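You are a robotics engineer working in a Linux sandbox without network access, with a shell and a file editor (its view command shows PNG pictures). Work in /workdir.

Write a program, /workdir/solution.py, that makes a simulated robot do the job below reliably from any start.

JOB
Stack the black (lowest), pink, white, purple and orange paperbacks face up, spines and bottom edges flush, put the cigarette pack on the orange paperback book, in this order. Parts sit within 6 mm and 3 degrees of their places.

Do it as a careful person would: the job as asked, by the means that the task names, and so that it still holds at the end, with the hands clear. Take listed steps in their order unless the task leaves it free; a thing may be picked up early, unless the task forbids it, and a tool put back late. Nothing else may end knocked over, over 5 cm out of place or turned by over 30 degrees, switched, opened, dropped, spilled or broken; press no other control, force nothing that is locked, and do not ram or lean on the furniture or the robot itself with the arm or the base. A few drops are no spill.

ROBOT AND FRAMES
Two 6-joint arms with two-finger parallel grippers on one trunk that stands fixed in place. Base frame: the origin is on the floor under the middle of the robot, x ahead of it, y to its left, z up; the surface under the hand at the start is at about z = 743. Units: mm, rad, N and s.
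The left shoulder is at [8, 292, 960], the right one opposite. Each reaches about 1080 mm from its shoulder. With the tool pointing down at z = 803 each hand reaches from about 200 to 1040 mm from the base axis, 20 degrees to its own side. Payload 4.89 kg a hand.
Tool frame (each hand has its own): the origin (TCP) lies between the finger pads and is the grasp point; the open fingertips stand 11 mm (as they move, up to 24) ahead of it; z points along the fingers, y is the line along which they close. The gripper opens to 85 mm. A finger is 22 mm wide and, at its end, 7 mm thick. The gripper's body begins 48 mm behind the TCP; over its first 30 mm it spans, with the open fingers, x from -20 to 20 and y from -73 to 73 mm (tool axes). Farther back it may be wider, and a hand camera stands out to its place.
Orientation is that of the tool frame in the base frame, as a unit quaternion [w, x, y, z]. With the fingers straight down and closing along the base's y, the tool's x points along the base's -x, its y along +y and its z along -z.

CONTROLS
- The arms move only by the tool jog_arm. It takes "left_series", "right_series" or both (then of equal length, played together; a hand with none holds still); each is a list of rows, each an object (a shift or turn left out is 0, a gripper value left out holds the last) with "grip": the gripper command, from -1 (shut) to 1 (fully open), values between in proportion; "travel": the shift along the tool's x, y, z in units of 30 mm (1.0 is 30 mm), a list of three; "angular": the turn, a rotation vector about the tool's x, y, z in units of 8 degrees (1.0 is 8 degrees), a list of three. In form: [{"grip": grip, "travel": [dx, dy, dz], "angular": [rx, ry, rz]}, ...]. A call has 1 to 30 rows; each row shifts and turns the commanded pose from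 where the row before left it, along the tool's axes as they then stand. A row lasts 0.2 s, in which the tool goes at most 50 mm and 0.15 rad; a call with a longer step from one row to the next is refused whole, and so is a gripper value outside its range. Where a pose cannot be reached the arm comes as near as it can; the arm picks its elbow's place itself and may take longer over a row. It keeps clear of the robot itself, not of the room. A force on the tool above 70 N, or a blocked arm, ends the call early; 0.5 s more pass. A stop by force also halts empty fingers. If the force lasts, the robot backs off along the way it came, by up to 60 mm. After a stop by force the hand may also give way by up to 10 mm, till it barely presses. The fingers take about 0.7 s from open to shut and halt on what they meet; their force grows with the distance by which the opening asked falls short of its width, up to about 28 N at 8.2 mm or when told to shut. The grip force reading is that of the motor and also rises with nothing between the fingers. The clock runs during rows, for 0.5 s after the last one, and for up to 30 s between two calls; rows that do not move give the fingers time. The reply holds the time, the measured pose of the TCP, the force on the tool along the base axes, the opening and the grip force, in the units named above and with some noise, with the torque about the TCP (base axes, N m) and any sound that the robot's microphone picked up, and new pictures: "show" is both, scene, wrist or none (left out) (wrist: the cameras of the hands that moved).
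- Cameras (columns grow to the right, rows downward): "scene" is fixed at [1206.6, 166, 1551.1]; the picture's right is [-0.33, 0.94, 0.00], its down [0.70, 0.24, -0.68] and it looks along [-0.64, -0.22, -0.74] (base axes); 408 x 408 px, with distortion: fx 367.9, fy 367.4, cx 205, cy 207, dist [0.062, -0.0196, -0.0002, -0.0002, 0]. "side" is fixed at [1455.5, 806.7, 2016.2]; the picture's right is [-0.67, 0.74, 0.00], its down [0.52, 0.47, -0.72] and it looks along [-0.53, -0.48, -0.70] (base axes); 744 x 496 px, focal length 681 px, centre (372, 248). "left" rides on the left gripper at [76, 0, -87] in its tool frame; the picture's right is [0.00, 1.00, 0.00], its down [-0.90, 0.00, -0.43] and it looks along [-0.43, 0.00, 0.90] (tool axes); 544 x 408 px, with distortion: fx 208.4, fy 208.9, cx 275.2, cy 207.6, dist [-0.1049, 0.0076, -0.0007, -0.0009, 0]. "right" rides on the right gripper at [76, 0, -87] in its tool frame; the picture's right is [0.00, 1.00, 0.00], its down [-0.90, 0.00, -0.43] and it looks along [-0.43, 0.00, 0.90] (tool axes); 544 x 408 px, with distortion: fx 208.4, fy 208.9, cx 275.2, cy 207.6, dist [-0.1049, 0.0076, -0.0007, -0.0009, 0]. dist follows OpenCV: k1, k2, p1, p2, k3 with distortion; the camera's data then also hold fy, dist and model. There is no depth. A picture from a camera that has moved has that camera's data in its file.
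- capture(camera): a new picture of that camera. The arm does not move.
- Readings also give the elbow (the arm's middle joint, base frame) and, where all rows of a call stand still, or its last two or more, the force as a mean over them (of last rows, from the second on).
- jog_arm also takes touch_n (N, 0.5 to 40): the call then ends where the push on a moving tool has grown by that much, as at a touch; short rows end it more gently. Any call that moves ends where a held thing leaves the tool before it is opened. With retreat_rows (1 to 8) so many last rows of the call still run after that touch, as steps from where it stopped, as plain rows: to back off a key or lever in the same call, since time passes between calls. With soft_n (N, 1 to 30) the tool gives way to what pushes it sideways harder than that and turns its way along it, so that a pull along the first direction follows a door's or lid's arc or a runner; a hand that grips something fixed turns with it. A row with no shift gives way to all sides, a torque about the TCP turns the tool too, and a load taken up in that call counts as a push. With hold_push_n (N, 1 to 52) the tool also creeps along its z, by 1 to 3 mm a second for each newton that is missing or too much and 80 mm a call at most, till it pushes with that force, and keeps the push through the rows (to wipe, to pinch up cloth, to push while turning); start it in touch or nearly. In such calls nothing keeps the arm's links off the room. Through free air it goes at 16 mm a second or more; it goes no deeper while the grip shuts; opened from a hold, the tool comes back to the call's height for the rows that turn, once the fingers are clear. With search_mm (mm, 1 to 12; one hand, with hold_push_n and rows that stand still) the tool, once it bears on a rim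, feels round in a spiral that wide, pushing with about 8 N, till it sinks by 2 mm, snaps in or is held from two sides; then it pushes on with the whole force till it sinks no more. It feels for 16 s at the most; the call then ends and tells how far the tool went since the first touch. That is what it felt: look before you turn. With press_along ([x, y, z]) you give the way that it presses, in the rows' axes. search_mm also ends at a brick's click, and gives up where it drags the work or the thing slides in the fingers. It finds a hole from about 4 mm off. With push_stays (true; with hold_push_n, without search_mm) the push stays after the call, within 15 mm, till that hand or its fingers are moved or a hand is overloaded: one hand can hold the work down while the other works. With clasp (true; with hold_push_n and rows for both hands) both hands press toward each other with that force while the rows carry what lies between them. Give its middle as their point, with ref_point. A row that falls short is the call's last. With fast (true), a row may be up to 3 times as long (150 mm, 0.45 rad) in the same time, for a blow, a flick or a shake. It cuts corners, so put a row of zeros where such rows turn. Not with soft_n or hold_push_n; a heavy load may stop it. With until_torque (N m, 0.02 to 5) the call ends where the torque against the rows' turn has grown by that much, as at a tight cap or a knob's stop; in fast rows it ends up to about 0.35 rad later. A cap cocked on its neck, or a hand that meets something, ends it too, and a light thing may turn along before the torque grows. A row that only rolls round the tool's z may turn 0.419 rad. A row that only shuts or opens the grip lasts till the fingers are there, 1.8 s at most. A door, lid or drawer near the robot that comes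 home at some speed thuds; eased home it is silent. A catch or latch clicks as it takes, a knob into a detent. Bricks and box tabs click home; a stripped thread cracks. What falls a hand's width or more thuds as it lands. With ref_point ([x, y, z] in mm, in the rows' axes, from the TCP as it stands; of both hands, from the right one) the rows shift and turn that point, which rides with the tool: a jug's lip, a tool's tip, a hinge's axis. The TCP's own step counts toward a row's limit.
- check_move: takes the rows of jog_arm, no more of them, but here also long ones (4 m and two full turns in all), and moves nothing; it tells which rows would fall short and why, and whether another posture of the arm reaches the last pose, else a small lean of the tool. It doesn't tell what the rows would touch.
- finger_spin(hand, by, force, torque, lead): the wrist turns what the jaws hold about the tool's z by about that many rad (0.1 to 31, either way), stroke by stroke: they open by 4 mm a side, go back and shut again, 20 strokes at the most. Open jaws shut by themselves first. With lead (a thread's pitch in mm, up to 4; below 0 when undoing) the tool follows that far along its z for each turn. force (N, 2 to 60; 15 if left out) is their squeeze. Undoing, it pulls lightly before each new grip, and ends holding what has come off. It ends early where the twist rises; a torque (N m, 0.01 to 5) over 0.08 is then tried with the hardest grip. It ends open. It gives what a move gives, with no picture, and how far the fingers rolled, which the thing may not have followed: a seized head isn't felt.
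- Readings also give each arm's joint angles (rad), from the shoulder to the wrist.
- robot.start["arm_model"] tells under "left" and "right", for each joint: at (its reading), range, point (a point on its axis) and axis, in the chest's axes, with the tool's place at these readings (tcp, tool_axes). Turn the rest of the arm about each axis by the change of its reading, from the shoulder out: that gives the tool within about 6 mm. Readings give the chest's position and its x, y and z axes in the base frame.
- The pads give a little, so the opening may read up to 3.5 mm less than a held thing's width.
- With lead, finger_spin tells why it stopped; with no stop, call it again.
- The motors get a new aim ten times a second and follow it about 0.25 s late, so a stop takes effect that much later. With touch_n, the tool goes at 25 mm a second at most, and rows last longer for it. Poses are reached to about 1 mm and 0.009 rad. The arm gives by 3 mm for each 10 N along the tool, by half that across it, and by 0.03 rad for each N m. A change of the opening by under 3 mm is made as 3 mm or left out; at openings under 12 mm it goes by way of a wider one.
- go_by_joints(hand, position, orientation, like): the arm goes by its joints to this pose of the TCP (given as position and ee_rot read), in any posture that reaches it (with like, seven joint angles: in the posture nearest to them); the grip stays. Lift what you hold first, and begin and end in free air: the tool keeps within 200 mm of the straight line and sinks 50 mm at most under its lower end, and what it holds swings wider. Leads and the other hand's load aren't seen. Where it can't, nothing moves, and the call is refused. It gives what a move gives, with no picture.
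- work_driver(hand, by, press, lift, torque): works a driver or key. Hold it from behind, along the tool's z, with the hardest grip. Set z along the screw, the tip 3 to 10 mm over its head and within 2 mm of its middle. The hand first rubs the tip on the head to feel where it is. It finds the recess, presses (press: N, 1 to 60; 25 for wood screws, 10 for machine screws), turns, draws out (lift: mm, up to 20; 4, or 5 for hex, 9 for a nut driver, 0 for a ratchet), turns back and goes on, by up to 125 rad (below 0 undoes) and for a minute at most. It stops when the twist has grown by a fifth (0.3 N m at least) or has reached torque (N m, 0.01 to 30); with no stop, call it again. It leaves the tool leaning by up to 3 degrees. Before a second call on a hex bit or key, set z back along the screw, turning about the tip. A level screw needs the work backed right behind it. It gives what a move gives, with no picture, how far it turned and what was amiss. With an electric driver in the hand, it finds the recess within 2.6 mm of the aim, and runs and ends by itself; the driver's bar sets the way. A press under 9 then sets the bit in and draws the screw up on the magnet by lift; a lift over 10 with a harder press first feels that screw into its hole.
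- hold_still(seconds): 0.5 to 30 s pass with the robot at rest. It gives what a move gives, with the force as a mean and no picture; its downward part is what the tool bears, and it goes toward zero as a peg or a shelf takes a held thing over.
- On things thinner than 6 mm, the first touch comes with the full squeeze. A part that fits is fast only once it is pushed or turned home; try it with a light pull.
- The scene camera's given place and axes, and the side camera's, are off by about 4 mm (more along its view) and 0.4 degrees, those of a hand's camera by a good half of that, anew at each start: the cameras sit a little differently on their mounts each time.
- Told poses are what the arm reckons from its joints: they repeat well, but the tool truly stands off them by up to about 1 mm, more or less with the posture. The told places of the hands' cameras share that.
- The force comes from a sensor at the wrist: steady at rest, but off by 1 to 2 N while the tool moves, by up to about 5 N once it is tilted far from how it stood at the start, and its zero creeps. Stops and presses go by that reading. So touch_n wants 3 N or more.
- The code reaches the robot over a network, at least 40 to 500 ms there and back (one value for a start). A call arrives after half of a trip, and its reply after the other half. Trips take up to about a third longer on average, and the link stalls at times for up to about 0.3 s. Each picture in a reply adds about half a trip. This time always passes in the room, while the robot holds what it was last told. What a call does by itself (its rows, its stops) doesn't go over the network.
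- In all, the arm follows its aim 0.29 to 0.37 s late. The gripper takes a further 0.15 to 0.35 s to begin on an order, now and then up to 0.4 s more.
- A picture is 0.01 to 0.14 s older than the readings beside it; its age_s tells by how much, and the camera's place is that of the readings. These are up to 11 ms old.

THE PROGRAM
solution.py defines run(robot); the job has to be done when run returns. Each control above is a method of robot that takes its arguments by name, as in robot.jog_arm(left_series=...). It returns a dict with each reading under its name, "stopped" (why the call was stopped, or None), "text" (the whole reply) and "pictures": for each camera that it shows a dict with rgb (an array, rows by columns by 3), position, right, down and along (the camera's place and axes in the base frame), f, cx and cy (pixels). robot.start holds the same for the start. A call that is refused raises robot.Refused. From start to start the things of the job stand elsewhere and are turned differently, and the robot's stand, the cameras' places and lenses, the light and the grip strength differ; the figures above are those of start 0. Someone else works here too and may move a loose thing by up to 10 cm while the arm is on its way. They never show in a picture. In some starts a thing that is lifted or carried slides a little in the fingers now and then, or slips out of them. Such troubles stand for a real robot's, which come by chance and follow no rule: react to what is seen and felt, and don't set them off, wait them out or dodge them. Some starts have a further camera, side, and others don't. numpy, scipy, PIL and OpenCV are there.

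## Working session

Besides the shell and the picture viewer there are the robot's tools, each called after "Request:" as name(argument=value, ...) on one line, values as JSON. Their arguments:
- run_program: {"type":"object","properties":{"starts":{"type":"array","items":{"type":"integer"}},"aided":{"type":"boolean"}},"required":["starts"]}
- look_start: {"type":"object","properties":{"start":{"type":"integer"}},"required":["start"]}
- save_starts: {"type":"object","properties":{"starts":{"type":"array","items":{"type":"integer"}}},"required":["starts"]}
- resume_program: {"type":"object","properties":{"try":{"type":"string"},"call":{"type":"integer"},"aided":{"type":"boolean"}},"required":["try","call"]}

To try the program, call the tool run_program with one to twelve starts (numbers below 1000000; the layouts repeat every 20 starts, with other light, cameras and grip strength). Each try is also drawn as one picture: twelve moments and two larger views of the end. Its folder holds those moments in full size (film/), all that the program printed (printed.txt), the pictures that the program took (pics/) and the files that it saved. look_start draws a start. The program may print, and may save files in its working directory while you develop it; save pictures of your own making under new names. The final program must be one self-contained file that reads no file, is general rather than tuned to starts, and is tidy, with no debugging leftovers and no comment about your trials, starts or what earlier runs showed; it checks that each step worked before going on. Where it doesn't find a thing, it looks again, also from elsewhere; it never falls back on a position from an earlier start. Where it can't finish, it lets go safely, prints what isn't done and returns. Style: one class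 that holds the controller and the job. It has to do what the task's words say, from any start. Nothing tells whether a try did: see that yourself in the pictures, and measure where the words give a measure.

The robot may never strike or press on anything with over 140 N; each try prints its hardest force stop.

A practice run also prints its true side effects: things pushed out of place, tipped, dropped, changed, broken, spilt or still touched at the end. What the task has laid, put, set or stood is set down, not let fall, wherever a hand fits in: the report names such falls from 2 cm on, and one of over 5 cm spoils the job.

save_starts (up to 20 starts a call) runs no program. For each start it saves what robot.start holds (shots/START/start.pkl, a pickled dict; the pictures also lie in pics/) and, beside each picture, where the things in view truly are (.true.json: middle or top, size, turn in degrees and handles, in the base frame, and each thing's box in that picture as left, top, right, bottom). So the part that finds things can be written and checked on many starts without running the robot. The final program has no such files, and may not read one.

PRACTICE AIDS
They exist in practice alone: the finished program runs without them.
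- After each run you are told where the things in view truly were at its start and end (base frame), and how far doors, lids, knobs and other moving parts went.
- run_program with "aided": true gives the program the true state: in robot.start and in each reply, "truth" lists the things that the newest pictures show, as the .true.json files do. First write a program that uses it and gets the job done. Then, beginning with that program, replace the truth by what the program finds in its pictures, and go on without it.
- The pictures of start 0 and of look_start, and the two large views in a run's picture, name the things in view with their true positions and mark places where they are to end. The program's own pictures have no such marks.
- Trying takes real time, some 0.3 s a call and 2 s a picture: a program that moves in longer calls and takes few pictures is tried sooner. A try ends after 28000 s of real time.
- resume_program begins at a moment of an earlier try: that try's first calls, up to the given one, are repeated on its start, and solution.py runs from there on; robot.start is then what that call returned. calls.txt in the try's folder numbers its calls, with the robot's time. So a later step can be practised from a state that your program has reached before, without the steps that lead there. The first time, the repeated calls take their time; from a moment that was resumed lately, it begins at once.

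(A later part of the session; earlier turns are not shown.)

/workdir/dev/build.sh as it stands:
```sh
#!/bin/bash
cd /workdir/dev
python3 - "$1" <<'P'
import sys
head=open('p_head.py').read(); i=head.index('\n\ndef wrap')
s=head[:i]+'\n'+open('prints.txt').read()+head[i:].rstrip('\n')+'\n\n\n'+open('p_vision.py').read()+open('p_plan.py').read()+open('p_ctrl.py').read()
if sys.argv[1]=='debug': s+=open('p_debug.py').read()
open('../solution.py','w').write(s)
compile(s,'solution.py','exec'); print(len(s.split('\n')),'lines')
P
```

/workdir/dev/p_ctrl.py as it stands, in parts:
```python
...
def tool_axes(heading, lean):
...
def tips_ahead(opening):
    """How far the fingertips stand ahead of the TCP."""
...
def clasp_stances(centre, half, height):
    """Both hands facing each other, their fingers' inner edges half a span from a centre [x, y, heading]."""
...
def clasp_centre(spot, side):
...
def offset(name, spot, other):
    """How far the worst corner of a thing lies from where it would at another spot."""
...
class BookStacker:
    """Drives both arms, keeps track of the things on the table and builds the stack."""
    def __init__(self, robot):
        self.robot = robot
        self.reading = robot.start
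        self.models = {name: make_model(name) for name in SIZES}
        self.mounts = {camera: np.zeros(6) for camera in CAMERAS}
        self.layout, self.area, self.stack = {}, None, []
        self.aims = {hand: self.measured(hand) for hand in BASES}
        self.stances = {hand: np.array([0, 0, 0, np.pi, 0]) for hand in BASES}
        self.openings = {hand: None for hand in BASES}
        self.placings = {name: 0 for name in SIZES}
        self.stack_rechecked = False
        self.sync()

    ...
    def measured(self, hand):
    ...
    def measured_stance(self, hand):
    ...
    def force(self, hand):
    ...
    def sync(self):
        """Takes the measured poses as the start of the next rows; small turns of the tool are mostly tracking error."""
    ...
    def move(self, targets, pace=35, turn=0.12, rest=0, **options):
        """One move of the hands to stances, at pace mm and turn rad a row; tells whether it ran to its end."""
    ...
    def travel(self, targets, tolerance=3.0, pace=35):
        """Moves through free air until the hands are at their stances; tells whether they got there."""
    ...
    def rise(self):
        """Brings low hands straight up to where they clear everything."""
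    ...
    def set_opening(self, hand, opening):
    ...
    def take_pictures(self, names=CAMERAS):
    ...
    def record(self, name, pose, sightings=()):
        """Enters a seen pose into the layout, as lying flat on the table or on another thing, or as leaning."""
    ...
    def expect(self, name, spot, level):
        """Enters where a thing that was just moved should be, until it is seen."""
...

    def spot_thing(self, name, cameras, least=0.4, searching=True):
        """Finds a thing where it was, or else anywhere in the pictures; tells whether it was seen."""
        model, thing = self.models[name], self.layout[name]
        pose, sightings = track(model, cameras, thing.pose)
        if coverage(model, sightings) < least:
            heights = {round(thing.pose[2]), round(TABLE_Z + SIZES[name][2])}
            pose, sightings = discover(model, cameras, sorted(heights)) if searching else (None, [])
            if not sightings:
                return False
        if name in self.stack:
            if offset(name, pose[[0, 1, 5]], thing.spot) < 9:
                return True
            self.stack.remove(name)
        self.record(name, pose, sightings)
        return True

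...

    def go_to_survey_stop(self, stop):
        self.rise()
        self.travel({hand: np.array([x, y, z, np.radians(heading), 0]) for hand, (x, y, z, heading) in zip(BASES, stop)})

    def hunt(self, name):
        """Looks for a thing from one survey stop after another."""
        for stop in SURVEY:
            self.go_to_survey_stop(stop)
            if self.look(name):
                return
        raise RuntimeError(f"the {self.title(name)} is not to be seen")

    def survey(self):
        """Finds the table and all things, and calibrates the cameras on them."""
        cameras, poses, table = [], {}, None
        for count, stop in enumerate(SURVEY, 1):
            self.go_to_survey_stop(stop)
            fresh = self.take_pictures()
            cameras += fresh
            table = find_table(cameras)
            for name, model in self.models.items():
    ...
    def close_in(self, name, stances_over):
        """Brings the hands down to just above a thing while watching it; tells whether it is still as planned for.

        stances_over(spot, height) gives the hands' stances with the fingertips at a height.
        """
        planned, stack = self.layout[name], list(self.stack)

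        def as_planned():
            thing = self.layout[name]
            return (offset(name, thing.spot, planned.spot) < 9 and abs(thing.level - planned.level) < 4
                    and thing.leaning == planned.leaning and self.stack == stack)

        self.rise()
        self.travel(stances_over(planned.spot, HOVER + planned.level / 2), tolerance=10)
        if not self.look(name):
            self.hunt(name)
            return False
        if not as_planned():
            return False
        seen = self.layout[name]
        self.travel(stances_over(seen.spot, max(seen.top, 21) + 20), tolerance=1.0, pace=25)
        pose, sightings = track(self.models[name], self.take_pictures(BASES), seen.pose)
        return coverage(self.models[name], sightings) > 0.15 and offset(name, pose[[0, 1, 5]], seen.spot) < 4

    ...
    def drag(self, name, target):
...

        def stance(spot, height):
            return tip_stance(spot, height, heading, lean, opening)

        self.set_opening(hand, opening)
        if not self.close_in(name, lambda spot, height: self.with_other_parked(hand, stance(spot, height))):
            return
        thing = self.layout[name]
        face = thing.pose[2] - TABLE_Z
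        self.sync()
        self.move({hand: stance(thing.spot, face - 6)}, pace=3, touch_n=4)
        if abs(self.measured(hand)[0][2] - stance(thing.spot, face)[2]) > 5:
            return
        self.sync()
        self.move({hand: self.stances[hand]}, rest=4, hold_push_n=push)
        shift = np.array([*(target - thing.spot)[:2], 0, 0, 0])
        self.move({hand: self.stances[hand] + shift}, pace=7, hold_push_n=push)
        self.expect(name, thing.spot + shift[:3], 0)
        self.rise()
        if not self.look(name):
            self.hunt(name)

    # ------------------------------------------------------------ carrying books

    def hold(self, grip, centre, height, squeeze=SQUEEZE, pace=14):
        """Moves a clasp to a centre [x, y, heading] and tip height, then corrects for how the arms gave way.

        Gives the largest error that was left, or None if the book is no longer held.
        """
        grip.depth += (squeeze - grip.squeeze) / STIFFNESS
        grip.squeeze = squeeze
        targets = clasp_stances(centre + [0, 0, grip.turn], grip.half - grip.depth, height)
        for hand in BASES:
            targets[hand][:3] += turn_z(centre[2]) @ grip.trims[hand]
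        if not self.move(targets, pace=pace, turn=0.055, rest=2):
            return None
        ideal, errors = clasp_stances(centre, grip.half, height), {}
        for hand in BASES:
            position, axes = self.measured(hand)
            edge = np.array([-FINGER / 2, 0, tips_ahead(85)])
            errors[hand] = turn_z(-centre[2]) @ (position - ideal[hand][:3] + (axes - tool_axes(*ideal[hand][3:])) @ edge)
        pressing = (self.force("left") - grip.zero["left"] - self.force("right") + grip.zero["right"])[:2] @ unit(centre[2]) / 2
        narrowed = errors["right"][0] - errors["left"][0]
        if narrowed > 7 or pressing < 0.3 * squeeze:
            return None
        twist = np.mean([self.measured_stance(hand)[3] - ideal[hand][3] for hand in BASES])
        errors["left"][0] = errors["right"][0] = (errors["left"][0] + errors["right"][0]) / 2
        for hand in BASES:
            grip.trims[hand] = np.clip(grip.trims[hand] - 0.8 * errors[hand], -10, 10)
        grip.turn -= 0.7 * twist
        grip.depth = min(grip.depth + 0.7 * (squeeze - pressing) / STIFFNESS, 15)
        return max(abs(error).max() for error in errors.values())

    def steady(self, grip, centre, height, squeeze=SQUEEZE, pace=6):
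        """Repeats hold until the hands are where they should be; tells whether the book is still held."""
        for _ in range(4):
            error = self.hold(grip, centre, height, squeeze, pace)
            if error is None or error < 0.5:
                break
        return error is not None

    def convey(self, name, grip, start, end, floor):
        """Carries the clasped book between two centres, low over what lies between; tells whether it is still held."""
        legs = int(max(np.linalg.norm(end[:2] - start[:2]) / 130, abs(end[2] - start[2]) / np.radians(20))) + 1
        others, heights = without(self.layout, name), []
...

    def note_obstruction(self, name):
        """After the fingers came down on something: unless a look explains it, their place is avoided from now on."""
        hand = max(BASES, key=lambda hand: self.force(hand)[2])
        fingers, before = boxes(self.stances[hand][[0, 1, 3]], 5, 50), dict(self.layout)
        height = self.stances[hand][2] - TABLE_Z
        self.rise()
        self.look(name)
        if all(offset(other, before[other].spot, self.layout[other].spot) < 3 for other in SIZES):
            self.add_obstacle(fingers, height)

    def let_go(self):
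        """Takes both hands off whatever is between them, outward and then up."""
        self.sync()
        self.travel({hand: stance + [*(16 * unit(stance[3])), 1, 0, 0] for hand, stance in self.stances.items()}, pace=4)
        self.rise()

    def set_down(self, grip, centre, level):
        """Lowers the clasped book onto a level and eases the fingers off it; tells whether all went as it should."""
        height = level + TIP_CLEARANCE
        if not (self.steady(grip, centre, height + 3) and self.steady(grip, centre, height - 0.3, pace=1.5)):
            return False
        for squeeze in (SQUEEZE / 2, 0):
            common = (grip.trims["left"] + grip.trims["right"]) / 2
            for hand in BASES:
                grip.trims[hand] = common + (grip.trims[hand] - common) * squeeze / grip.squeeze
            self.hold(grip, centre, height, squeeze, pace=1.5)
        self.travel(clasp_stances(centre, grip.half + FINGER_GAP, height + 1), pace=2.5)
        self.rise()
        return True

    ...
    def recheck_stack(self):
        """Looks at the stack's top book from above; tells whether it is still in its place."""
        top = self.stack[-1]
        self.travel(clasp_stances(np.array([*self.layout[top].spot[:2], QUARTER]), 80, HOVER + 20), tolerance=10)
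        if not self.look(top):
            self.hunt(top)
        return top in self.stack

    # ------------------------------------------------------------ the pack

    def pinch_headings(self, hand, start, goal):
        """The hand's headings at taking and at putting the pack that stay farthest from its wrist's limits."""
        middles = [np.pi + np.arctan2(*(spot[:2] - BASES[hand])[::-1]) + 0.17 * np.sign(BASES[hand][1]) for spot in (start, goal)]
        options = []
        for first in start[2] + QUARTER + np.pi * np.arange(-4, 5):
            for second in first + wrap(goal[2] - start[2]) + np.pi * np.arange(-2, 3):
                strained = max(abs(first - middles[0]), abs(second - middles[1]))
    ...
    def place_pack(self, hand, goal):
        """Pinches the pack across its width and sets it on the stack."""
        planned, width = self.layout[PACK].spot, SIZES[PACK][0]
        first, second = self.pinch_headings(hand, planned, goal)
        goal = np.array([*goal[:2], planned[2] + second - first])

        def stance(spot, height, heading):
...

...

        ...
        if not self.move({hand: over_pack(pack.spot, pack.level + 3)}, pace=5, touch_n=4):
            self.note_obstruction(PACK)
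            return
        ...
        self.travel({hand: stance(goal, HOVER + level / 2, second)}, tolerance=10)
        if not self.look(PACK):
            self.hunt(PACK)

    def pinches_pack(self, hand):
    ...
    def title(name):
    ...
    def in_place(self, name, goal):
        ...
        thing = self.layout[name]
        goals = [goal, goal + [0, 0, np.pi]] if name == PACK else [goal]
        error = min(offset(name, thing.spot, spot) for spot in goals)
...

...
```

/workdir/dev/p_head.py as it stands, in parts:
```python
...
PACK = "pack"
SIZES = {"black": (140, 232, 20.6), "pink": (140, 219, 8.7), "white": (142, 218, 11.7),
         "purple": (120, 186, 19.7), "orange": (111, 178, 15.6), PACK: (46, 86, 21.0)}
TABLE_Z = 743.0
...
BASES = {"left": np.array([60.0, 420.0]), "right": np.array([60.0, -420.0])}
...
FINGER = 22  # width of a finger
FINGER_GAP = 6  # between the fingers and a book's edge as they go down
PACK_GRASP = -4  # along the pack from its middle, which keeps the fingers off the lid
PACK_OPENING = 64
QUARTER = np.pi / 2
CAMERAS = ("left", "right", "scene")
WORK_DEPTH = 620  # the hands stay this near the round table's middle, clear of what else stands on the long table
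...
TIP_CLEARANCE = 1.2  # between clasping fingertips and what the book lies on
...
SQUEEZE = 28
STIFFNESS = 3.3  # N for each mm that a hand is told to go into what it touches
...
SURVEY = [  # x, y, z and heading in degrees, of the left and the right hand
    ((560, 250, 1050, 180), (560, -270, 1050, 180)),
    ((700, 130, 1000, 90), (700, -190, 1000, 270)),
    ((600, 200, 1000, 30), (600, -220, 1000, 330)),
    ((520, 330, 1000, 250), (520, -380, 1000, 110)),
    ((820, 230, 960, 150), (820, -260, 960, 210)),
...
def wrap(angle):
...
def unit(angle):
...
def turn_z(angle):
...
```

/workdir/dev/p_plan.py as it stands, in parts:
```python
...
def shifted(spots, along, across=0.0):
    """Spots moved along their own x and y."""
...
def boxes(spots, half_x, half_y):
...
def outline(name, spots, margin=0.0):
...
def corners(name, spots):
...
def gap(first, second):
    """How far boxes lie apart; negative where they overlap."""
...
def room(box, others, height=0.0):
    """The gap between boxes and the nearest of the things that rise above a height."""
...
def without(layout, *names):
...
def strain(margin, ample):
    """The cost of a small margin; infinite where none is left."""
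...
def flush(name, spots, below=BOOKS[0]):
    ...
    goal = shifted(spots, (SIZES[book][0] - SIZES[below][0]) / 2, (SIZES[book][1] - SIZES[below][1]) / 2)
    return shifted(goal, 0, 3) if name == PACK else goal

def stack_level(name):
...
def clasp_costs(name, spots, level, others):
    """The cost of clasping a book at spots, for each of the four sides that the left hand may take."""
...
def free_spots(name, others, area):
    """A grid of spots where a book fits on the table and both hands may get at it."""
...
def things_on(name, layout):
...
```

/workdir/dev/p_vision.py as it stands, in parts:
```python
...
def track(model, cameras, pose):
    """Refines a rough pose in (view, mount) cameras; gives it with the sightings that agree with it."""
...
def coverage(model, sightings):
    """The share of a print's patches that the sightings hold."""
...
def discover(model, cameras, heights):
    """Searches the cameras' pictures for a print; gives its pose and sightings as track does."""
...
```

View /workdir/runs/012_start19/film.png

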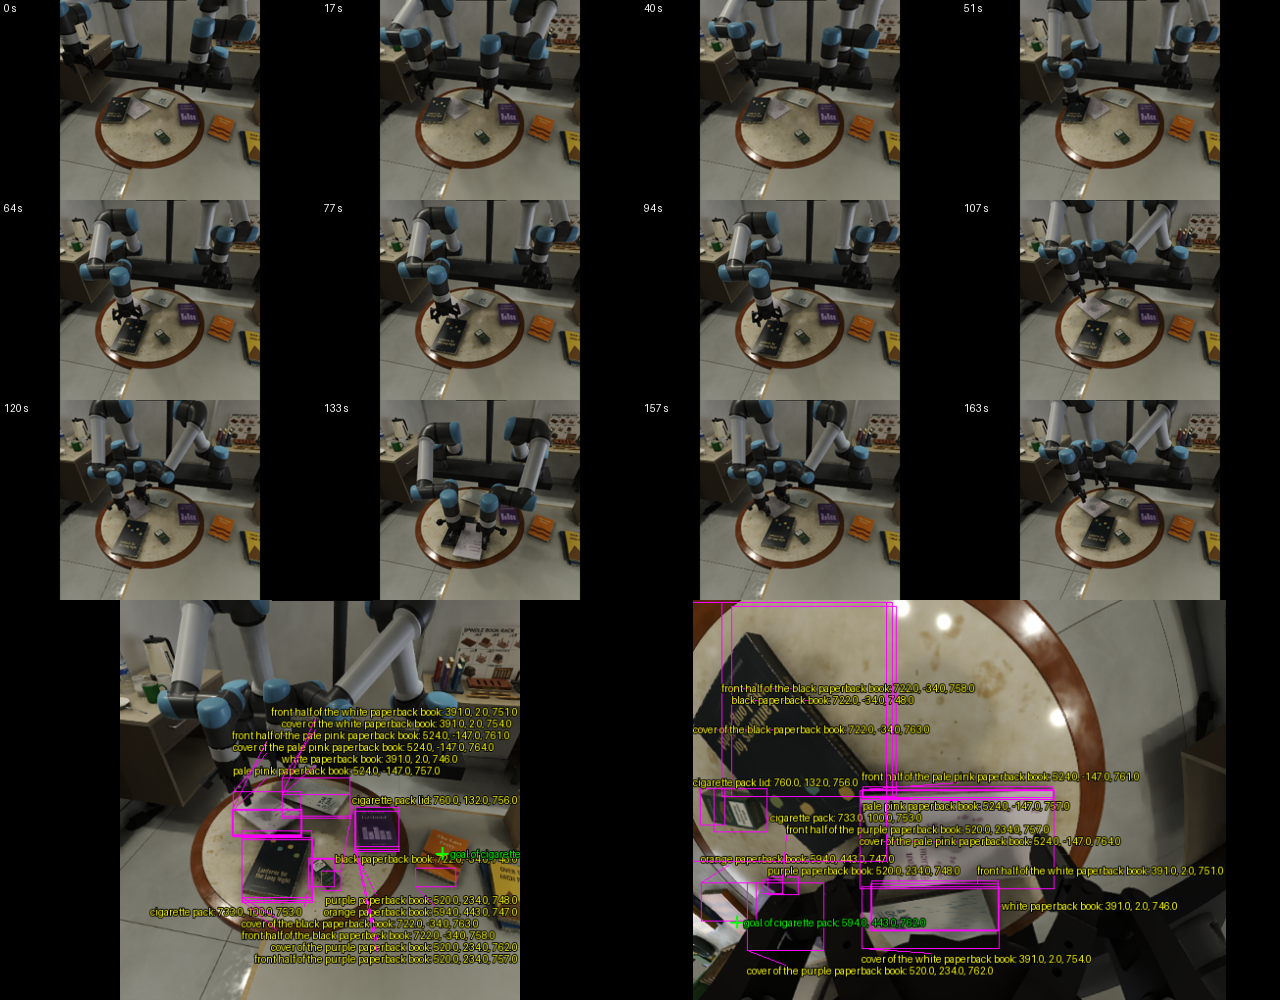

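```bash
cd /workdir; cp dev/p_ctrl.py dev/p_ctrl_v1.py; python3 - <<'P'
s=open('dev/p_ctrl.py').read()
def between(a,b,new):
    global s
    i=s.index(a); j=s.index(b,i); s=s[:i]+new+s[j:]
s=s.replace("        self.stack_rechecked = False\n","")
between("    def spot_thing(","    def go_to_survey_stop",'''    def locate(self, name, cameras):
        """A thing's pose and sightings, near where it was or else anywhere in the pictures; None if it is not seen."""
        model, thing = self.models[name], self.layout[name]
        pose, sightings = track(model, cameras, thing.pose)
        if coverage(model, sightings) > 0.4:
            return pose, sightings
        if things_on(name, self.layout):
            return None
        pose, sightings = discover(model, cameras, sorted({round(thing.pose[2]), round(TABLE_Z + SIZES[name][2])}))
        return (pose, sightings) if sightings else None

    def look(self, held=None):
        """Updates the layout from new pictures; gives the names of the things that were seen."""
        cameras = self.take_pictures()
        covered = [name for name in self.stack if things_on(name, without(self.layout, held))]
        found = {name: self.locate(name, cameras) for name in SIZES if name != held and name not in covered}
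        seen = sorted(filter(found.get, found), key=lambda name: found[name][0][2] - SIZES[name][2])
        for name in seen:
            pose, sightings = found[name]
            if name in self.stack and offset(name, pose[[0, 1, 5]], self.layout[name].spot) > 9:
                self.stack.remove(name)
            if name not in self.stack:
                self.record(name, pose, sightings)
        return seen

''')
between("    def hunt(","    def survey(",'''    def find(self, name):
        """Looks for a thing from where the hands are, then from one survey stop after another.

        Tells whether the first look was enough.
        """
        if name in self.look():
            return True
        for stop in SURVEY:
            self.go_to_survey_stop(stop)
            if name in self.look():
                return False
        raise RuntimeError(f"the {self.title(name)} is not to be seen")

''')
s=s.replace("""        if not self.look(name):
            self.hunt(name)
            return False
        if not as_planned():
            return False
""","""        if not (self.find(name) and as_planned()):
            return False
""")
between("        face = thing.pose[2] - TABLE_Z\n","    # ------------------------------------------------------------ carrying books",'''        face, unloaded = thing.pose[2] - TABLE_Z, self.force(hand)[2]
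        self.sync()
        self.move({hand: stance(thing.spot, face - 6)}, pace=3, touch_n=4)
        self.sync()
        touch, shift = self.stances[hand].copy(), (target - thing.spot)[:2]
        if abs(touch[2] - stance(thing.spot, face)[2]) < 5:
            legs, depth = int(np.linalg.norm(shift) / (25 if thing.leaning else 70)) + 1, push / STIFFNESS
            for share in [0, *np.linspace(0, 1, legs + 1)]:
                if not self.move({hand: touch + [*(share * shift), -depth, 0, 0]}, pace=7):
                    break
                depth += 0.8 * (push - self.force(hand)[2] + unloaded) / STIFFNESS
                depth = min(depth, push / STIFFNESS + thing.level + 6)
            self.expect(name, thing.spot + [*shift, 0], 0)
        self.rise()
        self.find(name)

''')
between("    def hold(","    def note_obstruction",'''    def hold(self, grip, centre, height, squeeze=SQUEEZE, pace=14):
        """Moves a clasp to a centre [x, y, heading] and tip height, and notes how the arms gave way, for the next move.

        Gives the largest error that was left. Once the book is no longer held, it does nothing.
        """
        grip.depth += (squeeze - grip.squeeze) / STIFFNESS
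        grip.centre, grip.height, grip.squeeze = centre, height, squeeze
        targets = clasp_stances(centre + [0, 0, grip.turn], grip.half - grip.depth, height)
        for hand in BASES:
            targets[hand][:3] += turn_z(centre[2]) @ grip.trims[hand]
        grip.held = grip.held and self.move(targets, pace=pace, turn=0.055, rest=2)
        ideal, errors, loads = clasp_stances(centre, grip.half, height), {}, {}
        for hand in BASES:
            position, axes = self.measured(hand)
            bend = (axes - tool_axes(*ideal[hand][3:])) @ [-FINGER / 2, 0, tips_ahead(85)]
            errors[hand] = turn_z(-centre[2]) @ (position - ideal[hand][:3] + bend)
            loads[hand] = turn_z(-centre[2]) @ (self.force(hand) - grip.unloaded[hand])
        pressing, narrowed = (loads["left"][0] - loads["right"][0]) / 2, errors["right"][0] - errors["left"][0]
        grip.held = grip.held and narrowed < 7 and pressing > 0.3 * squeeze
        if not grip.held:
            return 0.0
        twist = np.mean([self.measured_stance(hand)[3] - ideal[hand][3] for hand in BASES])
        mean = (errors["left"] + errors["right"]) / 2
        grip.actual = shifted(centre, *mean[:2]) + [0, 0, twist]
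        grip.borne = max(load[2] for load in loads.values())
        for hand in BASES:
            errors[hand][0] = mean[0]
            grip.trims[hand] = np.clip(grip.trims[hand] - 0.8 * errors[hand], -10, 10)
        grip.turn -= 0.7 * twist
        grip.depth = min(grip.depth + 0.7 * (squeeze - pressing) / STIFFNESS, 15)
        return max(abs(error).max() for error in errors.values())

    def convey(self, grip, end):
        """Carries the clasped book to a centre, low over what lies on the way."""
        start, heights = grip.centre, []
        legs = int(max(np.linalg.norm(end[:2] - start[:2]) / 130, abs(end[2] - start[2]) / np.radians(20))) + 1
        others = [thing for thing in without(self.layout, grip.name).values() if np.isfinite(thing.top)]
        for leg in range(legs):
            centres = start + np.outer((leg + np.linspace(0, 1, 6)) / legs, end - start)
            swept = boxes(centres, grip.half + FINGER, grip.across)
            heights.append(max([thing.top for thing in others if gap(swept, thing.box).min() < 25] + [21]) + 11)
        if grip.height < heights[0] - 2:
            self.hold(grip, start, heights[0], pace=8)
        for leg in range(1, legs + 1) if (start != end).any() else ():
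            self.hold(grip, start + (end - start) * leg / legs, max(heights[leg - 1:leg + 1]))

    def clasp(self, name, side):
        """Lowers the fingers beside a book and squeezes it; gives the state of the clasp, or None."""
        half, across = SIZES[name][side % 2] / 2, SIZES[name][1 - side % 2] / 2
        for hand in BASES:
            self.set_opening(hand, 85)

        def stances(spot, height):
            return clasp_stances(clasp_centre(spot, side), half + FINGER_GAP, height)

        if not self.close_in(name, stances):
            return None
        thing = self.layout[name]
        height = thing.level + TIP_CLEARANCE
        self.sync()
        if not self.move(stances(thing.spot, height + 1.5), pace=5, touch_n=5):
            self.note_obstruction()
            return None
        self.travel(stances(thing.spot, height), tolerance=0.8, pace=4)
        grip = SimpleNamespace(name=name, side=side, half=half, across=across, held=True, squeeze=0, depth=0.0, turn=0.0,
                               trims={hand: np.zeros(3) for hand in BASES},
                               unloaded={hand: self.force(hand) for hand in BASES})
        for squeeze in (SQUEEZE / 2, SQUEEZE):
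            self.hold(grip, clasp_centre(thing.spot, side), height, squeeze, pace=2)
        return grip

''')
s=s.replace("def note_obstruction(self, name):","def note_obstruction(self):").replace("self.note_obstruction(PACK)","self.note_obstruction()").replace("""        self.rise()
        self.look(name)
        if all(""","""        self.rise()
        self.look()
        if all(""")
between("    def set_down(","    # ------------------------------------------------------------ the pack",'''    def set_down(self, grip, centre, level, insist):
        """Lowers the clasped book onto a level and eases the fingers off it; tells whether it did.

        Unless told to insist, it keeps hold of a book that comes down on something too early.
        """
        height = level + TIP_CLEARANCE
        for above, pace in ((3, 5), (-0.3, 1.5)):
            for _ in range(4):
                error = self.hold(grip, centre, height + above, pace=pace)
                if not grip.held or (above > 0 and grip.borne > 6 and not insist):
                    return False
                if error < 0.7:
                    break
        for squeeze in (SQUEEZE / 2, 0):
            common = (grip.trims["left"] + grip.trims["right"]) / 2
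            for hand in BASES:
                grip.trims[hand] = common + (grip.trims[hand] - common) * squeeze / grip.squeeze
            self.hold(grip, centre, height, squeeze, pace=1.5)
        self.travel(clasp_stances(centre, grip.half + FINGER_GAP, height + 1), pace=2.5)
        return True

    def stack_is_unmoved(self, cameras):
        top = self.stack[-1]
        pose, sightings = track(self.models[top], cameras, self.layout[top].pose)
        return coverage(self.models[top], sightings) > 0.12 and offset(top, pose[[0, 1, 5]], self.layout[top].spot) < 7

    def centre_for(self, grip, goal, cameras):
        """The clasp's centre that brings its book to a goal, allowing for where the book is seen to sit in it."""
        model, centre = self.models[grip.name], clasp_centre(goal, grip.side)
        face = TABLE_Z + grip.height - TIP_CLEARANCE + SIZES[grip.name][2]
        pose, sightings = track(model, cameras, np.array([*grip.actual[:2], face, 0, 0, grip.actual[2] - grip.side * QUARTER]))
        if coverage(model, sightings) < 0.3:
            return centre
        seat = clasp_centre(pose[[0, 1, 5]], grip.side) - grip.actual
        return centre - turn_z(centre[2] - grip.actual[2]) @ seat

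    def pause_before(self, grip, goal, level):
        """A centre beside the stack from which the cameras still see its top."""
        pauses = np.array([shifted(clasp_centre(goal, grip.side), along) for along in (-120, 120, -90, 90)])
        costs = clasp_costs(grip.name, pauses - [0, 0, grip.side * QUARTER], level, {})[:, grip.side] + [0, 0, 0.3, 0.3]
        costs += np.linalg.norm(pauses[:, :2] - grip.centre[:2], axis=1) / 1500
        return pauses[np.argmin(costs)] if np.isfinite(costs.min()) else grip.centre

    def free_place(self, grip, wanted):
        """The wanted spot if the clasped book can still be put on the table there, else a near one where it can."""
        others = without(self.layout, grip.name)
        places = np.vstack([wanted, free_spots(grip.name, others, self.area)])
        costs = clasp_costs(grip.name, places, 0, others)[:, grip.side] + strain(room(outline(grip.name, places), others), 8)
        return places[np.argmin(costs + np.linalg.norm(corners(grip.name, places) - corners(grip.name, wanted)[:, None], axis=2).max(0) / 20)]

    def carry(self, name, side, goal, onto_stack):
        """Carries a book to a spot on the table or on the stack, checking on the way that its place is as planned."""
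        origin, stack = self.layout[name].spot, list(self.stack)
        grip = self.clasp(name, side)
        if grip is None:
            return
        lookout, placed = grip.centre, False
        for last_try in (False, False, True):
            self.convey(grip, lookout)
            if not grip.held:
                break
            self.look(held=name)
            if onto_stack and self.stack != stack:
                onto_stack, goal = False, origin
            goal, level = (goal, stack_level(name)) if onto_stack else (self.free_place(grip, goal), 0)
            end = clasp_centre(goal, side)
            if onto_stack:
                self.convey(grip, self.pause_before(grip, goal, level))
                cameras = self.take_pictures()
                if not (last_try or self.stack_is_unmoved(cameras)):
                    continue
                end = self.centre_for(grip, goal, cameras)
            self.convey(grip, end)
            placed = self.set_down(grip, end, level, insist=last_try)
            if placed:
                break
        if placed:
            self.expect(name, goal, level)
            self.placings[name] += onto_stack
        else:
            self.let_go()
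        self.rise()
        self.find(name)

''')
s=s.replace("""        if not self.look(PACK):
            self.hunt(PACK)
""","""        self.find(PACK)
""")
s=s.replace("goal = np.array([*goal[:2], planned[2] + second - first])","goal = shifted(np.array([*shifted(goal, 0, -PACK_LEAD)[:2], planned[2] + second - first]), 0, PACK_LEAD)")
s=s.replace("goals = [goal, goal + [0, 0, np.pi]] if name == PACK else [goal]","goals = [goal, shifted(goal, 0, -2 * PACK_LEAD) + [0, 0, np.pi]] if name == PACK else [goal]")
s=s.replace("""        self.travel({hand: stance + [*(16 * unit(stance[3])), 1, 0, 0] for hand, stance in self.stances.items()}, pace=4)
        self.rise()
""","""        self.travel({hand: stance + [*(16 * unit(stance[3])), 1, 0, 0] for hand, stance in self.stances.items()}, pace=4)
""").replace("Takes both hands off whatever is between them, outward and then up.","Takes both hands outward, off whatever is between them.")
open('dev/p_ctrl.py','w').write(s)
p=open('dev/p_plan.py').read().replace("shifted(goal, 0, 3) if name == PACK","shifted(goal, 0, PACK_LEAD) if name == PACK"); open('dev/p_plan.py','w').write(p)
h=open('dev/p_head.py').read().replace("PACK_OPENING = 64\n","PACK_OPENING = 64\nPACK_LEAD = 3  # of the pack's middle toward its lid, so that its body lies centred on the book\n"); open('dev/p_head.py','w').write(h)
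P
cat > dev/p_debug.py <<'P'


# ---- development wrapper
import time, pickle, traceback
np.set_printoptions(precision=1, suppress=True, linewidth=200)
TN={'black':'black paperback book','pink':'pale pink paperback book','white':'white paperback book','purple':'purple paperback book','orange':'orange paperback book','pack':'cigarette pack'}
def run(robot):
    log=open('log.txt','w'); T={}; state=dict(calls=0,t=0,mover=None); ev=[]
    def P(*a): print('%4d %5.0f'%(state['calls'],state['t']),*a,file=log,flush=True)
    def E(*a): P(*a); ev.append(' '.join(map(str,a)))
    class Proxy:
        Refused=robot.Refused; start=robot.start
        def __getattr__(s,k):
            f=getattr(robot,k)
            def g(**kw):
                r=f(**kw); state['calls']+=1; state['t']=r.get('clock',state['t'])
                for x in r.get('truth') or []:
                    o=T.get(x['name'])
                    if o and x['name'] in TN.values() and x['name']!=TN.get(state['mover']):
                        d=np.subtract(x['centre'],o['centre'])
                        if np.linalg.norm(d)>2.5: E('  !! TRUTH moved',x['name'][:9],d,'yaw',x['yaw']-o['yaw'],'since call',o['call'])
                    T[x['name']]=dict(x,call=state['calls'])
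                if r.get('stopped'): P('      STOP',r['stopped'][:100])
                elif 'short' in r.get('text','') and k=='jog_arm': P('      TEXT',[l for l in r['text'].split('\n') if 'short' in l][0][:200])
                for l in r.get('text','').split('\n'):
                    if 'thud' in l or 'sound' in l.lower(): P('      SOUND',l[-150:])
                return r
            return g
    job=BookStacker(Proxy())
    def fmt(s): return '(%.1f %.1f %.1f)'%(s[0],s[1],np.degrees(wrap(s[2])))
    def truth(n):
        t=T.get(TN[n])
        if not t: return ''
        y=np.radians(t['yaw']); c=np.array(t['centre'][:2])+(6*unit(y+QUARTER) if n==PACK else 0)
        return 'true (%.0f %.0f %.0f) z%.0f tilt %d'%(*c,t['yaw'],t['centre'][2],t['tilt'])
    def thing(n):
        t=job.layout[n]; return '%s %s lv%.1f%s %s'%(n,fmt(t.spot),t.level,' LEAN' if t.leaning else '',truth(n))
    def hook(name,after=None,before=None):
        f=getattr(job,name)
        def g(*a,**k):
            if before: before(*a,**k)
            r=f(*a,**k)
            if after: after(r,*a,**k)
            return r
        setattr(job,name,g)
    G=globals()
    def fhook(name,after):
        f=G[name]
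        def g(*a,**k):
            t0=time.time(); r=f(*a,**k); after(r,time.time()-t0,*a,**k); return r
        G[name]=g
    def planned(r,dt,name,*a):
        state['mover']=r and r[0]
        E('PLAN',name,'->',r and r[0],r and r[1] and (r[1][0],int(r[1][1]) if r[1][0]!='drag' else '',fmt(r[1][-1])),'%.1fs'%dt)
        if not r: pickle.dump((name,a),open('fail.pkl','wb'))
    fhook('next_step',planned)
    disc=[]
    fhook('discover',lambda r,dt,m,*a: disc.append('%s %.2f'%([n for n in SIZES if job.models[n] is m][0],coverage(m,r[1]))))
    last={}; info={}
    fhook('track',lambda r,dt,m,cams,p0: last.update(cov=coverage(m,r[1]),n=[len(s[2]) for s in r[1]],pose=r[0],d=r[0]-p0))
    def lt(): return 'cov %.2f %s d%s z%.1f tilt %.1f'%(last['cov'],last['n'],np.r_[last['d'][:3],np.degrees(last['d'][5])],last['pose'][2]-TABLE_Z,np.degrees(np.hypot(*last['pose'][3:5])))
    hook('survey',lambda r:([P('  ',thing(n)) for n in SIZES],P('  mounts',{k:np.r_[v[:3],np.degrees(v[3:])*10] for k,v in job.mounts.items()},disc)))
    prev={}
    hook('locate',lambda r,n,c: info.update({n:lt()}))
    def look_before(*a,**k): prev.update({n:job.layout[n].spot for n in SIZES}); disc.clear(); info.clear()
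    def look_after(r,*a,**k):
        for n in r:
            o=offset(n,prev[n],job.layout[n].spot)
            if n==state['mover'] or o>3 or n in job.stack: P('     see',thing(n),info[n],'moved %.1f'%o)
        if disc: P('     searched',disc)
    hook('look',look_after,look_before)
    hook('close_in',lambda r,n,*a: (P if r else E)('   close_in',r,lt()))
    hook('stack_is_unmoved',lambda r,c: (P if r else E)('   stack_unmoved',r,lt()))
    hook('centre_for',lambda r,g,goal,c: P('   centre_for',np.r_[(r-clasp_centre(goal,g.side))[:2],np.degrees((r-clasp_centre(goal,g.side))[2])],lt()))
    def hold_after(r,grip,centre,height,squeeze=SQUEEZE,**k):
        F={h:turn_z(-centre[2])@(job.force(h)-grip.unloaded[h]) for h in BASES}
        P('      hold',fmt(centre),'h%.1f'%height,'err %.1f'%r if grip.held else 'LOST','F',F['left'],F['right'],'depth %.1f'%grip.depth,'trim',grip.trims['left'],grip.trims['right'],'turn %.2f'%np.degrees(grip.turn),
          'span %.1f'%(np.linalg.norm(job.measured('left')[0][:2]-job.measured('right')[0][:2])-2*grip.half))
    f=job.hold
    def hold(grip,centre,height,squeeze=SQUEEZE,pace=14):
        r=f(grip,centre,height,squeeze,pace); hold_after(r,grip,centre,height,squeeze); return r
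    job.hold=hold
    hook('travel',lambda r,t,**k: r or P('      travel failed',{h:job.measured_stance(h)-t[h] for h in t}))
    hook('move',lambda r,t,**k: (k.get('pace')==7 or 'touch_n' in k) and P('      move',k,r,{h:(job.measured(h)[0]-t[h][:3],job.force(h)) for h in t}))
    hook('pinches_pack',lambda r,h: P('      pinch',r,job.reading[h+'_gripper_width'],job.reading[h+'_gripper_force']))
    hook('in_place',lambda r,n,g: job.layout[n].level>0 and E('  in_place',n,r,'off %.1f'%offset(n,job.layout[n].spot,g),np.r_[turn_z(-g[2])[:2,:2]@(job.layout[n].spot-g)[:2],np.degrees(wrap(job.layout[n].spot[2]-g[2]))]))
    hook('find',lambda r,n: r or E('  !! hunted',n))
    for k in ('let_go','note_obstruction'): hook(k,before=lambda *a,k=k: E('  !!',k,*a))
    t0=time.time()
    try: job.run()
    except Exception: P(traceback.format_exc()); print(traceback.format_exc()[-400:])
    pickle.dump((job.layout,job.area),open('layout.pkl','wb'))
    print('stack',len(job.stack),'plans',sum(e.startswith('PLAN') for e in ev),[e.strip()[:45] for e in ev if '!!' in e or 'False' in e][:8],'real %.0fs'%(time.time()-t0))
P
dev/build.sh debug; cat /tmp/stress.txt
```

```text
1294 lines
6 1 FAIL 10 14s/3s pa:drag[  0 149] bl:drag[191  64] bl:drag[27 27] bl:drag[-40 170] bl:drag[-87  39] bl:C0(0>-60) site[820 100  30] pi:drag[ 10 -20] pi:S0(51>-60) wh:S0(54>-60) FAIL purple
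19 10.55
2 2 FAIL 11 7s/3s pa:drag[ 0 93] bl:drag[120 209] bl:drag[19 19] site[855 -24 106] pi:drag[-18  -9] pi:C3(-21>-45) pi:S0(45>16) wh:C3(-11>-45) wh:S0(45>16) pu:S0(24>16) or:S0(-34>16) FAIL pack
19 10.45
15 3 FAIL 10 5s/2s pa:drag[ 10 203] bl:drag[ 55 192] bl:drag[39 96] site[849   8 101] pi:C3(-27>-45) pi:S0(45>11) wh:S0(66>11) pu:drag[-84 -19] pu:S0(35>11) or:S0(-40>11) FAIL pack
19 9.8
20 11.15
20 10.65
```

Request:
run_program(starts=[19,0,4], aided=true)

```text
start 19: the program ran to its end; ended at 421 s after 281 calls; force stops 0; side effects: none; picture: runs/013_start19/film.png
truly, at the start (base frame, mm): black paperback book middle [583.0, -240.0, 755.0], turned 97.0 degrees; pale pink paperback book middle [523.0, -147.0, 745.0], turned 147.0 degrees; white paperback book middle [391.0, 2.0, 746.0], turned 163.0 degrees; purple paperback book middle [520.0, 234.0, 748.0], turned 102.0 degrees; orange paperback book middle [594.0, 443.0, 747.0], turned 71.0 degrees; cigarette pack middle [733.0, 100.0, 753.0], turned -39.0 degrees; cover of the purple paperback book middle [520.0, 234.0, 762.0], turned to -0.0 degrees (shut 0.0, open 180.0); front half of the purple paperback book middle [520.0, 234.0, 757.0], turned to -0.0 degrees (shut 0.0, open 180.0); cigarette pack lid middle [760.0, 132.0, 756.0], turned to -0.0 degrees (shut 0.0, open 150.0); cover of the black paperback book middle [584.0, -241.0, 771.0], turned to -0.0 degrees (shut 0.0, open 180.0); front half of the black paperback book middle [583.0, -241.0, 765.0], turned to -0.0 degrees (shut 0.0, open 180.0); cover of the orange paperback book middle [594.0, 443.0, 758.0], turned to -0.0 degrees (shut 0.0, open 180.0); front half of the orange paperback book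 middle [594.0, 443.0, 754.0], turned to -0.0 degrees (shut 0.0, open 180.0); cover of the pale pink paperback book middle [523.0, -147.0, 751.0], turned to -0.0 degrees (shut 0.0, open 180.0); front half of the pale pink paperback book middle [523.0, -147.0, 749.0], turned to -0.0 degrees (shut 0.0, open 180.0)
truly, at the end (base frame, mm): black paperback book middle [716.0, -67.0, 748.0], turned 86.0 degrees; pale pink paperback book middle [720.0, -67.0, 766.0], turned 86.0 degrees; white paperback book middle [721.0, -65.0, 776.0], turned 86.0 degrees; purple paperback book middle [735.0, -79.0, 790.0], turned 86.0 degrees; orange paperback book middle [740.0, -83.0, 809.0], turned 86.0 degrees; cigarette pack middle [743.0, -83.0, 831.0], turned 86.0 degrees; cigarette pack lid middle [701.0, -80.0, 834.0], turned to -0.0 degrees (shut 0.0, open 150.0); cover of the yellow paperback book middle [702.0, 612.0, 775.0], turned to -0.0 degrees (shut 0.0, open 180.0); front half of the yellow paperback book middle [702.0, 612.0, 772.0], turned to -0.0 degrees (shut 0.0, open 180.0); yellow paperback book middle [702.0, 612.0, 765.0], turned 86.0 degrees; cover of the orange paperback book middle [740.0, -83.0, 820.0], turned to -0.0 degrees (shut 0.0, open 180.0); front half of the orange paperback book middle [740.0, -83.0, 816.0], turned to -0.0 degrees (shut 0.0, open 180.0); cover of the blue paperback book middle [700.0, 615.0, 760.0], turned to -0.0 degrees (shut 0.0, open 180.0); front half of the blue paperback book middle [700.0, 615.0, 756.0], turned to -0.0 degrees (shut 0.0, open 180.0); cover of the purple paperback book middle [735.0, -79.0, 804.0], turned to -0.0 degrees (shut 0.0, open 180.0); front half of the purple paperback book middle [735.0,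 -79.0, 799.0], turned to -0.0 degrees (shut 0.0, open 180.0)
truly, parts that move: cover of the purple paperback book turns from 0 (shut) to 180 (open) degrees: -0 at the start, -0 to -0 on the way, -0 at the end; front half of the purple paperback book turns from 0 (shut) to 180 (open) degrees: -0 at the start, -0 to -0 on the way, -0 at the end; cigarette pack lid turns from 0 (shut) to 150 (open) degrees: -0 at the start, -0 to -0 on the way, -0 at the end; cover of the black paperback book turns from 0 (shut) to 180 (open) degrees: -0 at the start, -0 to -0 on the way, -0 at the end; front half of the black paperback book turns from 0 (shut) to 180 (open) degrees: -0 at the start, -0 to -0 on the way, -0 at the end; cover of the orange paperback book turns from 0 (shut) to 180 (open) degrees: -0 at the start, -0 to -0 on the way, -0 at the end; front half of the orange paperback book turns from 0 (shut) to 180 (open) degrees: -0 at the start, -0 to -0 on the way, -0 at the end; cover of the pale pink paperback book turns from 0 (shut) to 180 (open) degrees: -0 at the start, -0 to -0 on the way, -0 at the end
stack 6 plans 11 ['!! TRUTH moved black pap [-62.  -1.   0.] yaw', 'stack_unmoved False cov 0.00 [] d[-2.5 -3.2  '] real 615s

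start 0: the program ran to its end; ended at 450 s after 273 calls; force stops 0; side effects: none; picture: runs/013_start0/film.png
truly, at the start (base frame, mm): black paperback book middle [627.0, -433.0, 755.0], turned 99.0 degrees; pale pink paperback book middle [563.0, -343.0, 745.0], turned 149.0 degrees; white paperback book middle [448.0, -193.0, 746.0], turned 167.0 degrees; purple paperback book middle [605.0, 34.0, 748.0], turned 92.0 degrees; orange paperback book middle [629.0, 217.0, 747.0], turned 67.0 degrees; cigarette pack middle [871.0, -117.0, 753.0], turned -128.0 degrees; cover of the pale pink paperback book middle [563.0, -343.0, 751.0], turned to -0.0 degrees (shut 0.0, open 180.0); front half of the pale pink paperback book middle [563.0, -343.0, 749.0], turned to -0.0 degrees (shut 0.0, open 180.0); cover of the black paperback book middle [628.0, -434.0, 771.0], turned to -0.0 degrees (shut 0.0, open 180.0); front half of the black paperback book middle [627.0, -433.0, 765.0], turned to -0.0 degrees (shut 0.0, open 180.0); cover of the white paperback book middle [448.0, -193.0, 754.0], turned to -0.0 degrees (shut 0.0, open 180.0); front half of the white paperback book middle [448.0, -193.0, 751.0], turned to -0.0 degrees (shut 0.0, open 180.0); cover of the purple paperback book middle [605.0, 34.0, 762.0], turned to -0.0 degrees (shut 0.0, open 180.0); front half of the purple paperback book middle [605.0, 34.0, 757.0], turned to -0.0 degrees (shut 0.0, open 180.0); cover of the orange paperback book middle [629.0, 217.0, 758.0], turned to -0.0 degrees (shut 0.0, open 180.0); front half of the orange paperback book middle [629.0, 217.0, 754.0], turned to -0.0 degrees (shut 0.0, open 180.0)
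truly, at the end (base frame, mm): black paperback book middle [719.0, -19.0, 748.0], turned 135.0 degrees; pale pink paperback book middle [723.0, -15.0, 766.0], turned 135.0 degrees; white paperback book middle [722.0, -13.0, 776.0], turned 135.0 degrees; purple paperback book middle [741.0, -9.0, 790.0], turned 136.0 degrees; orange paperback book middle [748.0, -10.0, 809.0], turned 136.0 degrees; cigarette pack middle [751.0, -8.0, 831.0], turned 136.0 degrees; wooden book rack middle [505.0, 560.0, 808.0], turned -180.0 degrees; book middle [515.0, 635.0, 857.0], turned 90.0 degrees; cover of the yellow paperback book middle [752.0, 412.0, 775.0], turned to -0.0 degrees (shut 0.0, open 180.0); front half of the yellow paperback book middle [752.0, 412.0, 772.0], turned to -0.0 degrees (shut 0.0, open 180.0); yellow paperback book middle [752.0, 412.0, 765.0], turned 86.0 degrees; cover of the blue paperback book middle [750.0, 415.0, 760.0], turned to -0.0 degrees (shut 0.0, open 180.0); front half of the blue paperback book middle [750.0, 415.0, 756.0], turned to -0.0 degrees (shut 0.0, open 180.0); blue paperback book middle [750.0, 415.0, 747.0], turned 94.0 degrees; cigarette pack lid middle [722.0, -38.0, 834.0], turned to -0.0 degrees (shut 0.0, open 150.0); tumbler middle [480.0, 740.0, 789.0], turned 180.0 degrees
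truly, parts that move: cover of the pale pink paperback book turns from 0 (shut) to 180 (open) degrees: -0 at the start, -0 to -0 on the way, -0 at the end; front half of the pale pink paperback book turns from 0 (shut) to 180 (open) degrees: -0 at the start, -0 to -0 on the way, -0 at the end; cover of the black paperback book turns from 0 (shut) to 180 (open) degrees: -0 at the start, -0 to -0 on the way, -0 at the end; front half of the black paperback book turns from 0 (shut) to 180 (open) degrees: -0 at the start, -0 to -0 on the way, -0 at the end; cover of the white paperback book turns from 0 (shut) to 180 (open) degrees: -0 at the start, -0 to -0 on the way, -0 at the end; front half of the white paperback book turns from 0 (shut) to 180 (open) degrees: -0 at the start, -0 to -0 on the way, -0 at the end; cover of the purple paperback book turns from 0 (shut) to 180 (open) degrees: -0 at the start, -0 to -0 on the way, -0 at the end; front half of the purple paperback book turns from 0 (shut) to 180 (open) degrees: -0 at the start, -0 to -0 on the way, -0 at the end
stack 6 plans 10 [] real 558s

start 4: the program ran to its end; ended at 612 s after 424 calls; force stops 0; side effects: none; picture: runs/013_start4/film.png
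truly, at the start (base frame, mm): black paperback book middle [595.0, -384.0, 755.0], turned 88.0 degrees; pale pink paperback book middle [550.0, -283.0, 745.0], turned 138.0 degrees; white paperback book middle [410.0, -159.0, 746.0], turned 157.0 degrees; purple paperback book middle [618.0, 16.0, 748.0], turned -5.0 degrees; orange paperback book middle [603.0, 295.0, 747.0], turned 72.0 degrees; cigarette pack middle [851.0, 2.0, 753.0], turned -158.0 degrees; cover of the black paperback book middle [595.0, -385.0, 771.0], turned to -0.0 degrees (shut 0.0, open 180.0); front half of the black paperback book middle [595.0, -385.0, 765.0], turned to -0.0 degrees (shut 0.0, open 180.0); cover of the pale pink paperback book middle [550.0, -283.0, 751.0], turned to -0.0 degrees (shut 0.0, open 180.0); front half of the pale pink paperback book middle [550.0, -283.0, 749.0], turned to -0.0 degrees (shut 0.0, open 180.0); cover of the purple paperback book middle [618.0, 16.0, 762.0], turned to -0.0 degrees (shut 0.0, open 180.0); front half of the purple paperback book middle [618.0, 16.0, 757.0], turned to -0.0 degrees (shut 0.0, open 180.0); cover of the orange paperback book middle [603.0, 295.0, 758.0], turned to -0.0 degrees (shut 0.0, open 180.0); front half of the orange paperback book middle [603.0, 295.0, 754.0], turned to -0.0 degrees (shut 0.0, open 180.0); cover of the white paperback book middle [410.0, -159.0, 754.0], turned to -0.0 degrees (shut 0.0, open 180.0); front half of the white paperback book middle [410.0, -159.0, 751.0], turned to -0.0 degrees (shut 0.0, open 180.0)
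truly, at the end (base frame, mm): black paperback book middle [679.0, 40.0, 748.0], turned 135.0 degrees; pale pink paperback book middle [683.0, 44.0, 766.0], turned 134.0 degrees; white paperback book middle [682.0, 45.0, 776.0], turned 135.0 degrees; purple paperback book middle [702.0, 47.0, 790.0], turned 136.0 degrees; orange paperback book middle [709.0, 46.0, 809.0], turned 136.0 degrees; cigarette pack middle [710.0, 50.0, 831.0], turned 135.0 degrees; wooden book rack middle [505.0, 610.0, 808.0], turned 180.0 degrees; book middle [515.0, 685.0, 857.0], turned 90.0 degrees; cover of the yellow paperback book middle [752.0, 462.0, 775.0], turned to -0.0 degrees (shut 0.0, open 180.0); front half of the yellow paperback book middle [752.0, 462.0, 772.0], turned to -0.0 degrees (shut 0.0, open 180.0); yellow paperback book middle [752.0, 462.0, 765.0], turned 86.0 degrees; cover of the blue paperback book middle [750.0, 465.0, 760.0], turned to -0.0 degrees (shut 0.0, open 180.0); front half of the blue paperback book middle [750.0, 465.0, 756.0], turned to -0.0 degrees (shut 0.0, open 180.0); blue paperback book middle [750.0, 465.0, 747.0], turned 94.0 degrees; cover of the orange paperback book middle [709.0, 46.0, 820.0], turned to -0.0 degrees (shut 0.0, open 180.0); cigarette pack lid middle [681.0, 20.0, 834.0], turned to -0.0 degrees (shut 0.0, open 150.0)
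truly, parts that move: cover of the black paperback book turns from 0 (shut) to 180 (open) degrees: -0 at the start, -0 to -0 on the way, -0 at the end; front half of the black paperback book turns from 0 (shut) to 180 (open) degrees: -0 at the start, -0 to -0 on the way, -0 at the end; cover of the pale pink paperback book turns from 0 (shut) to 180 (open) degrees: -0 at the start, -0 to -0 on the way, -0 at the end; front half of the pale pink paperback book turns from 0 (shut) to 180 (open) degrees: -0 at the start, -0 to -0 on the way, -0 at the end; cover of the purple paperback book turns from 0 (shut) to 180 (open) degrees: -0 at the start, -0 to -0 on the way, -0 at the end; front half of the purple paperback book turns from 0 (shut) to 180 (open) degrees: -0 at the start, -0 to -0 on the way, -0 at the end; cover of the orange paperback book turns from 0 (shut) to 180 (open) degrees: -0 at the start, -0 to -0 on the way, -0 at the end; front half of the orange paperback book turns from 0 (shut) to 180 (open) degrees: -0 at the start, -0 to -0 on the way, -0 at the end
stack 6 plans 19 ['close_in False cov 1.00 [2, 13] d[-0.5  0.4 -', 'close_in False cov 1.00 [6, 11, 13] d[ 0.5 -0', 'close_in False cov 1.00 [7, 13] d[-0.5  0.8 -', 'close_in False cov 1.00 [6, 12, 13] d[ 0.5 -0', 'close_in False cov 1.00 [7, 13] d[-0.5  0.6  ', 'in_place purple False off 4.0 [-0.7  1.2  1.4', 'in_place orange False off 5.6 [ 2.3 -0.2  1.9'] real 754s
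```

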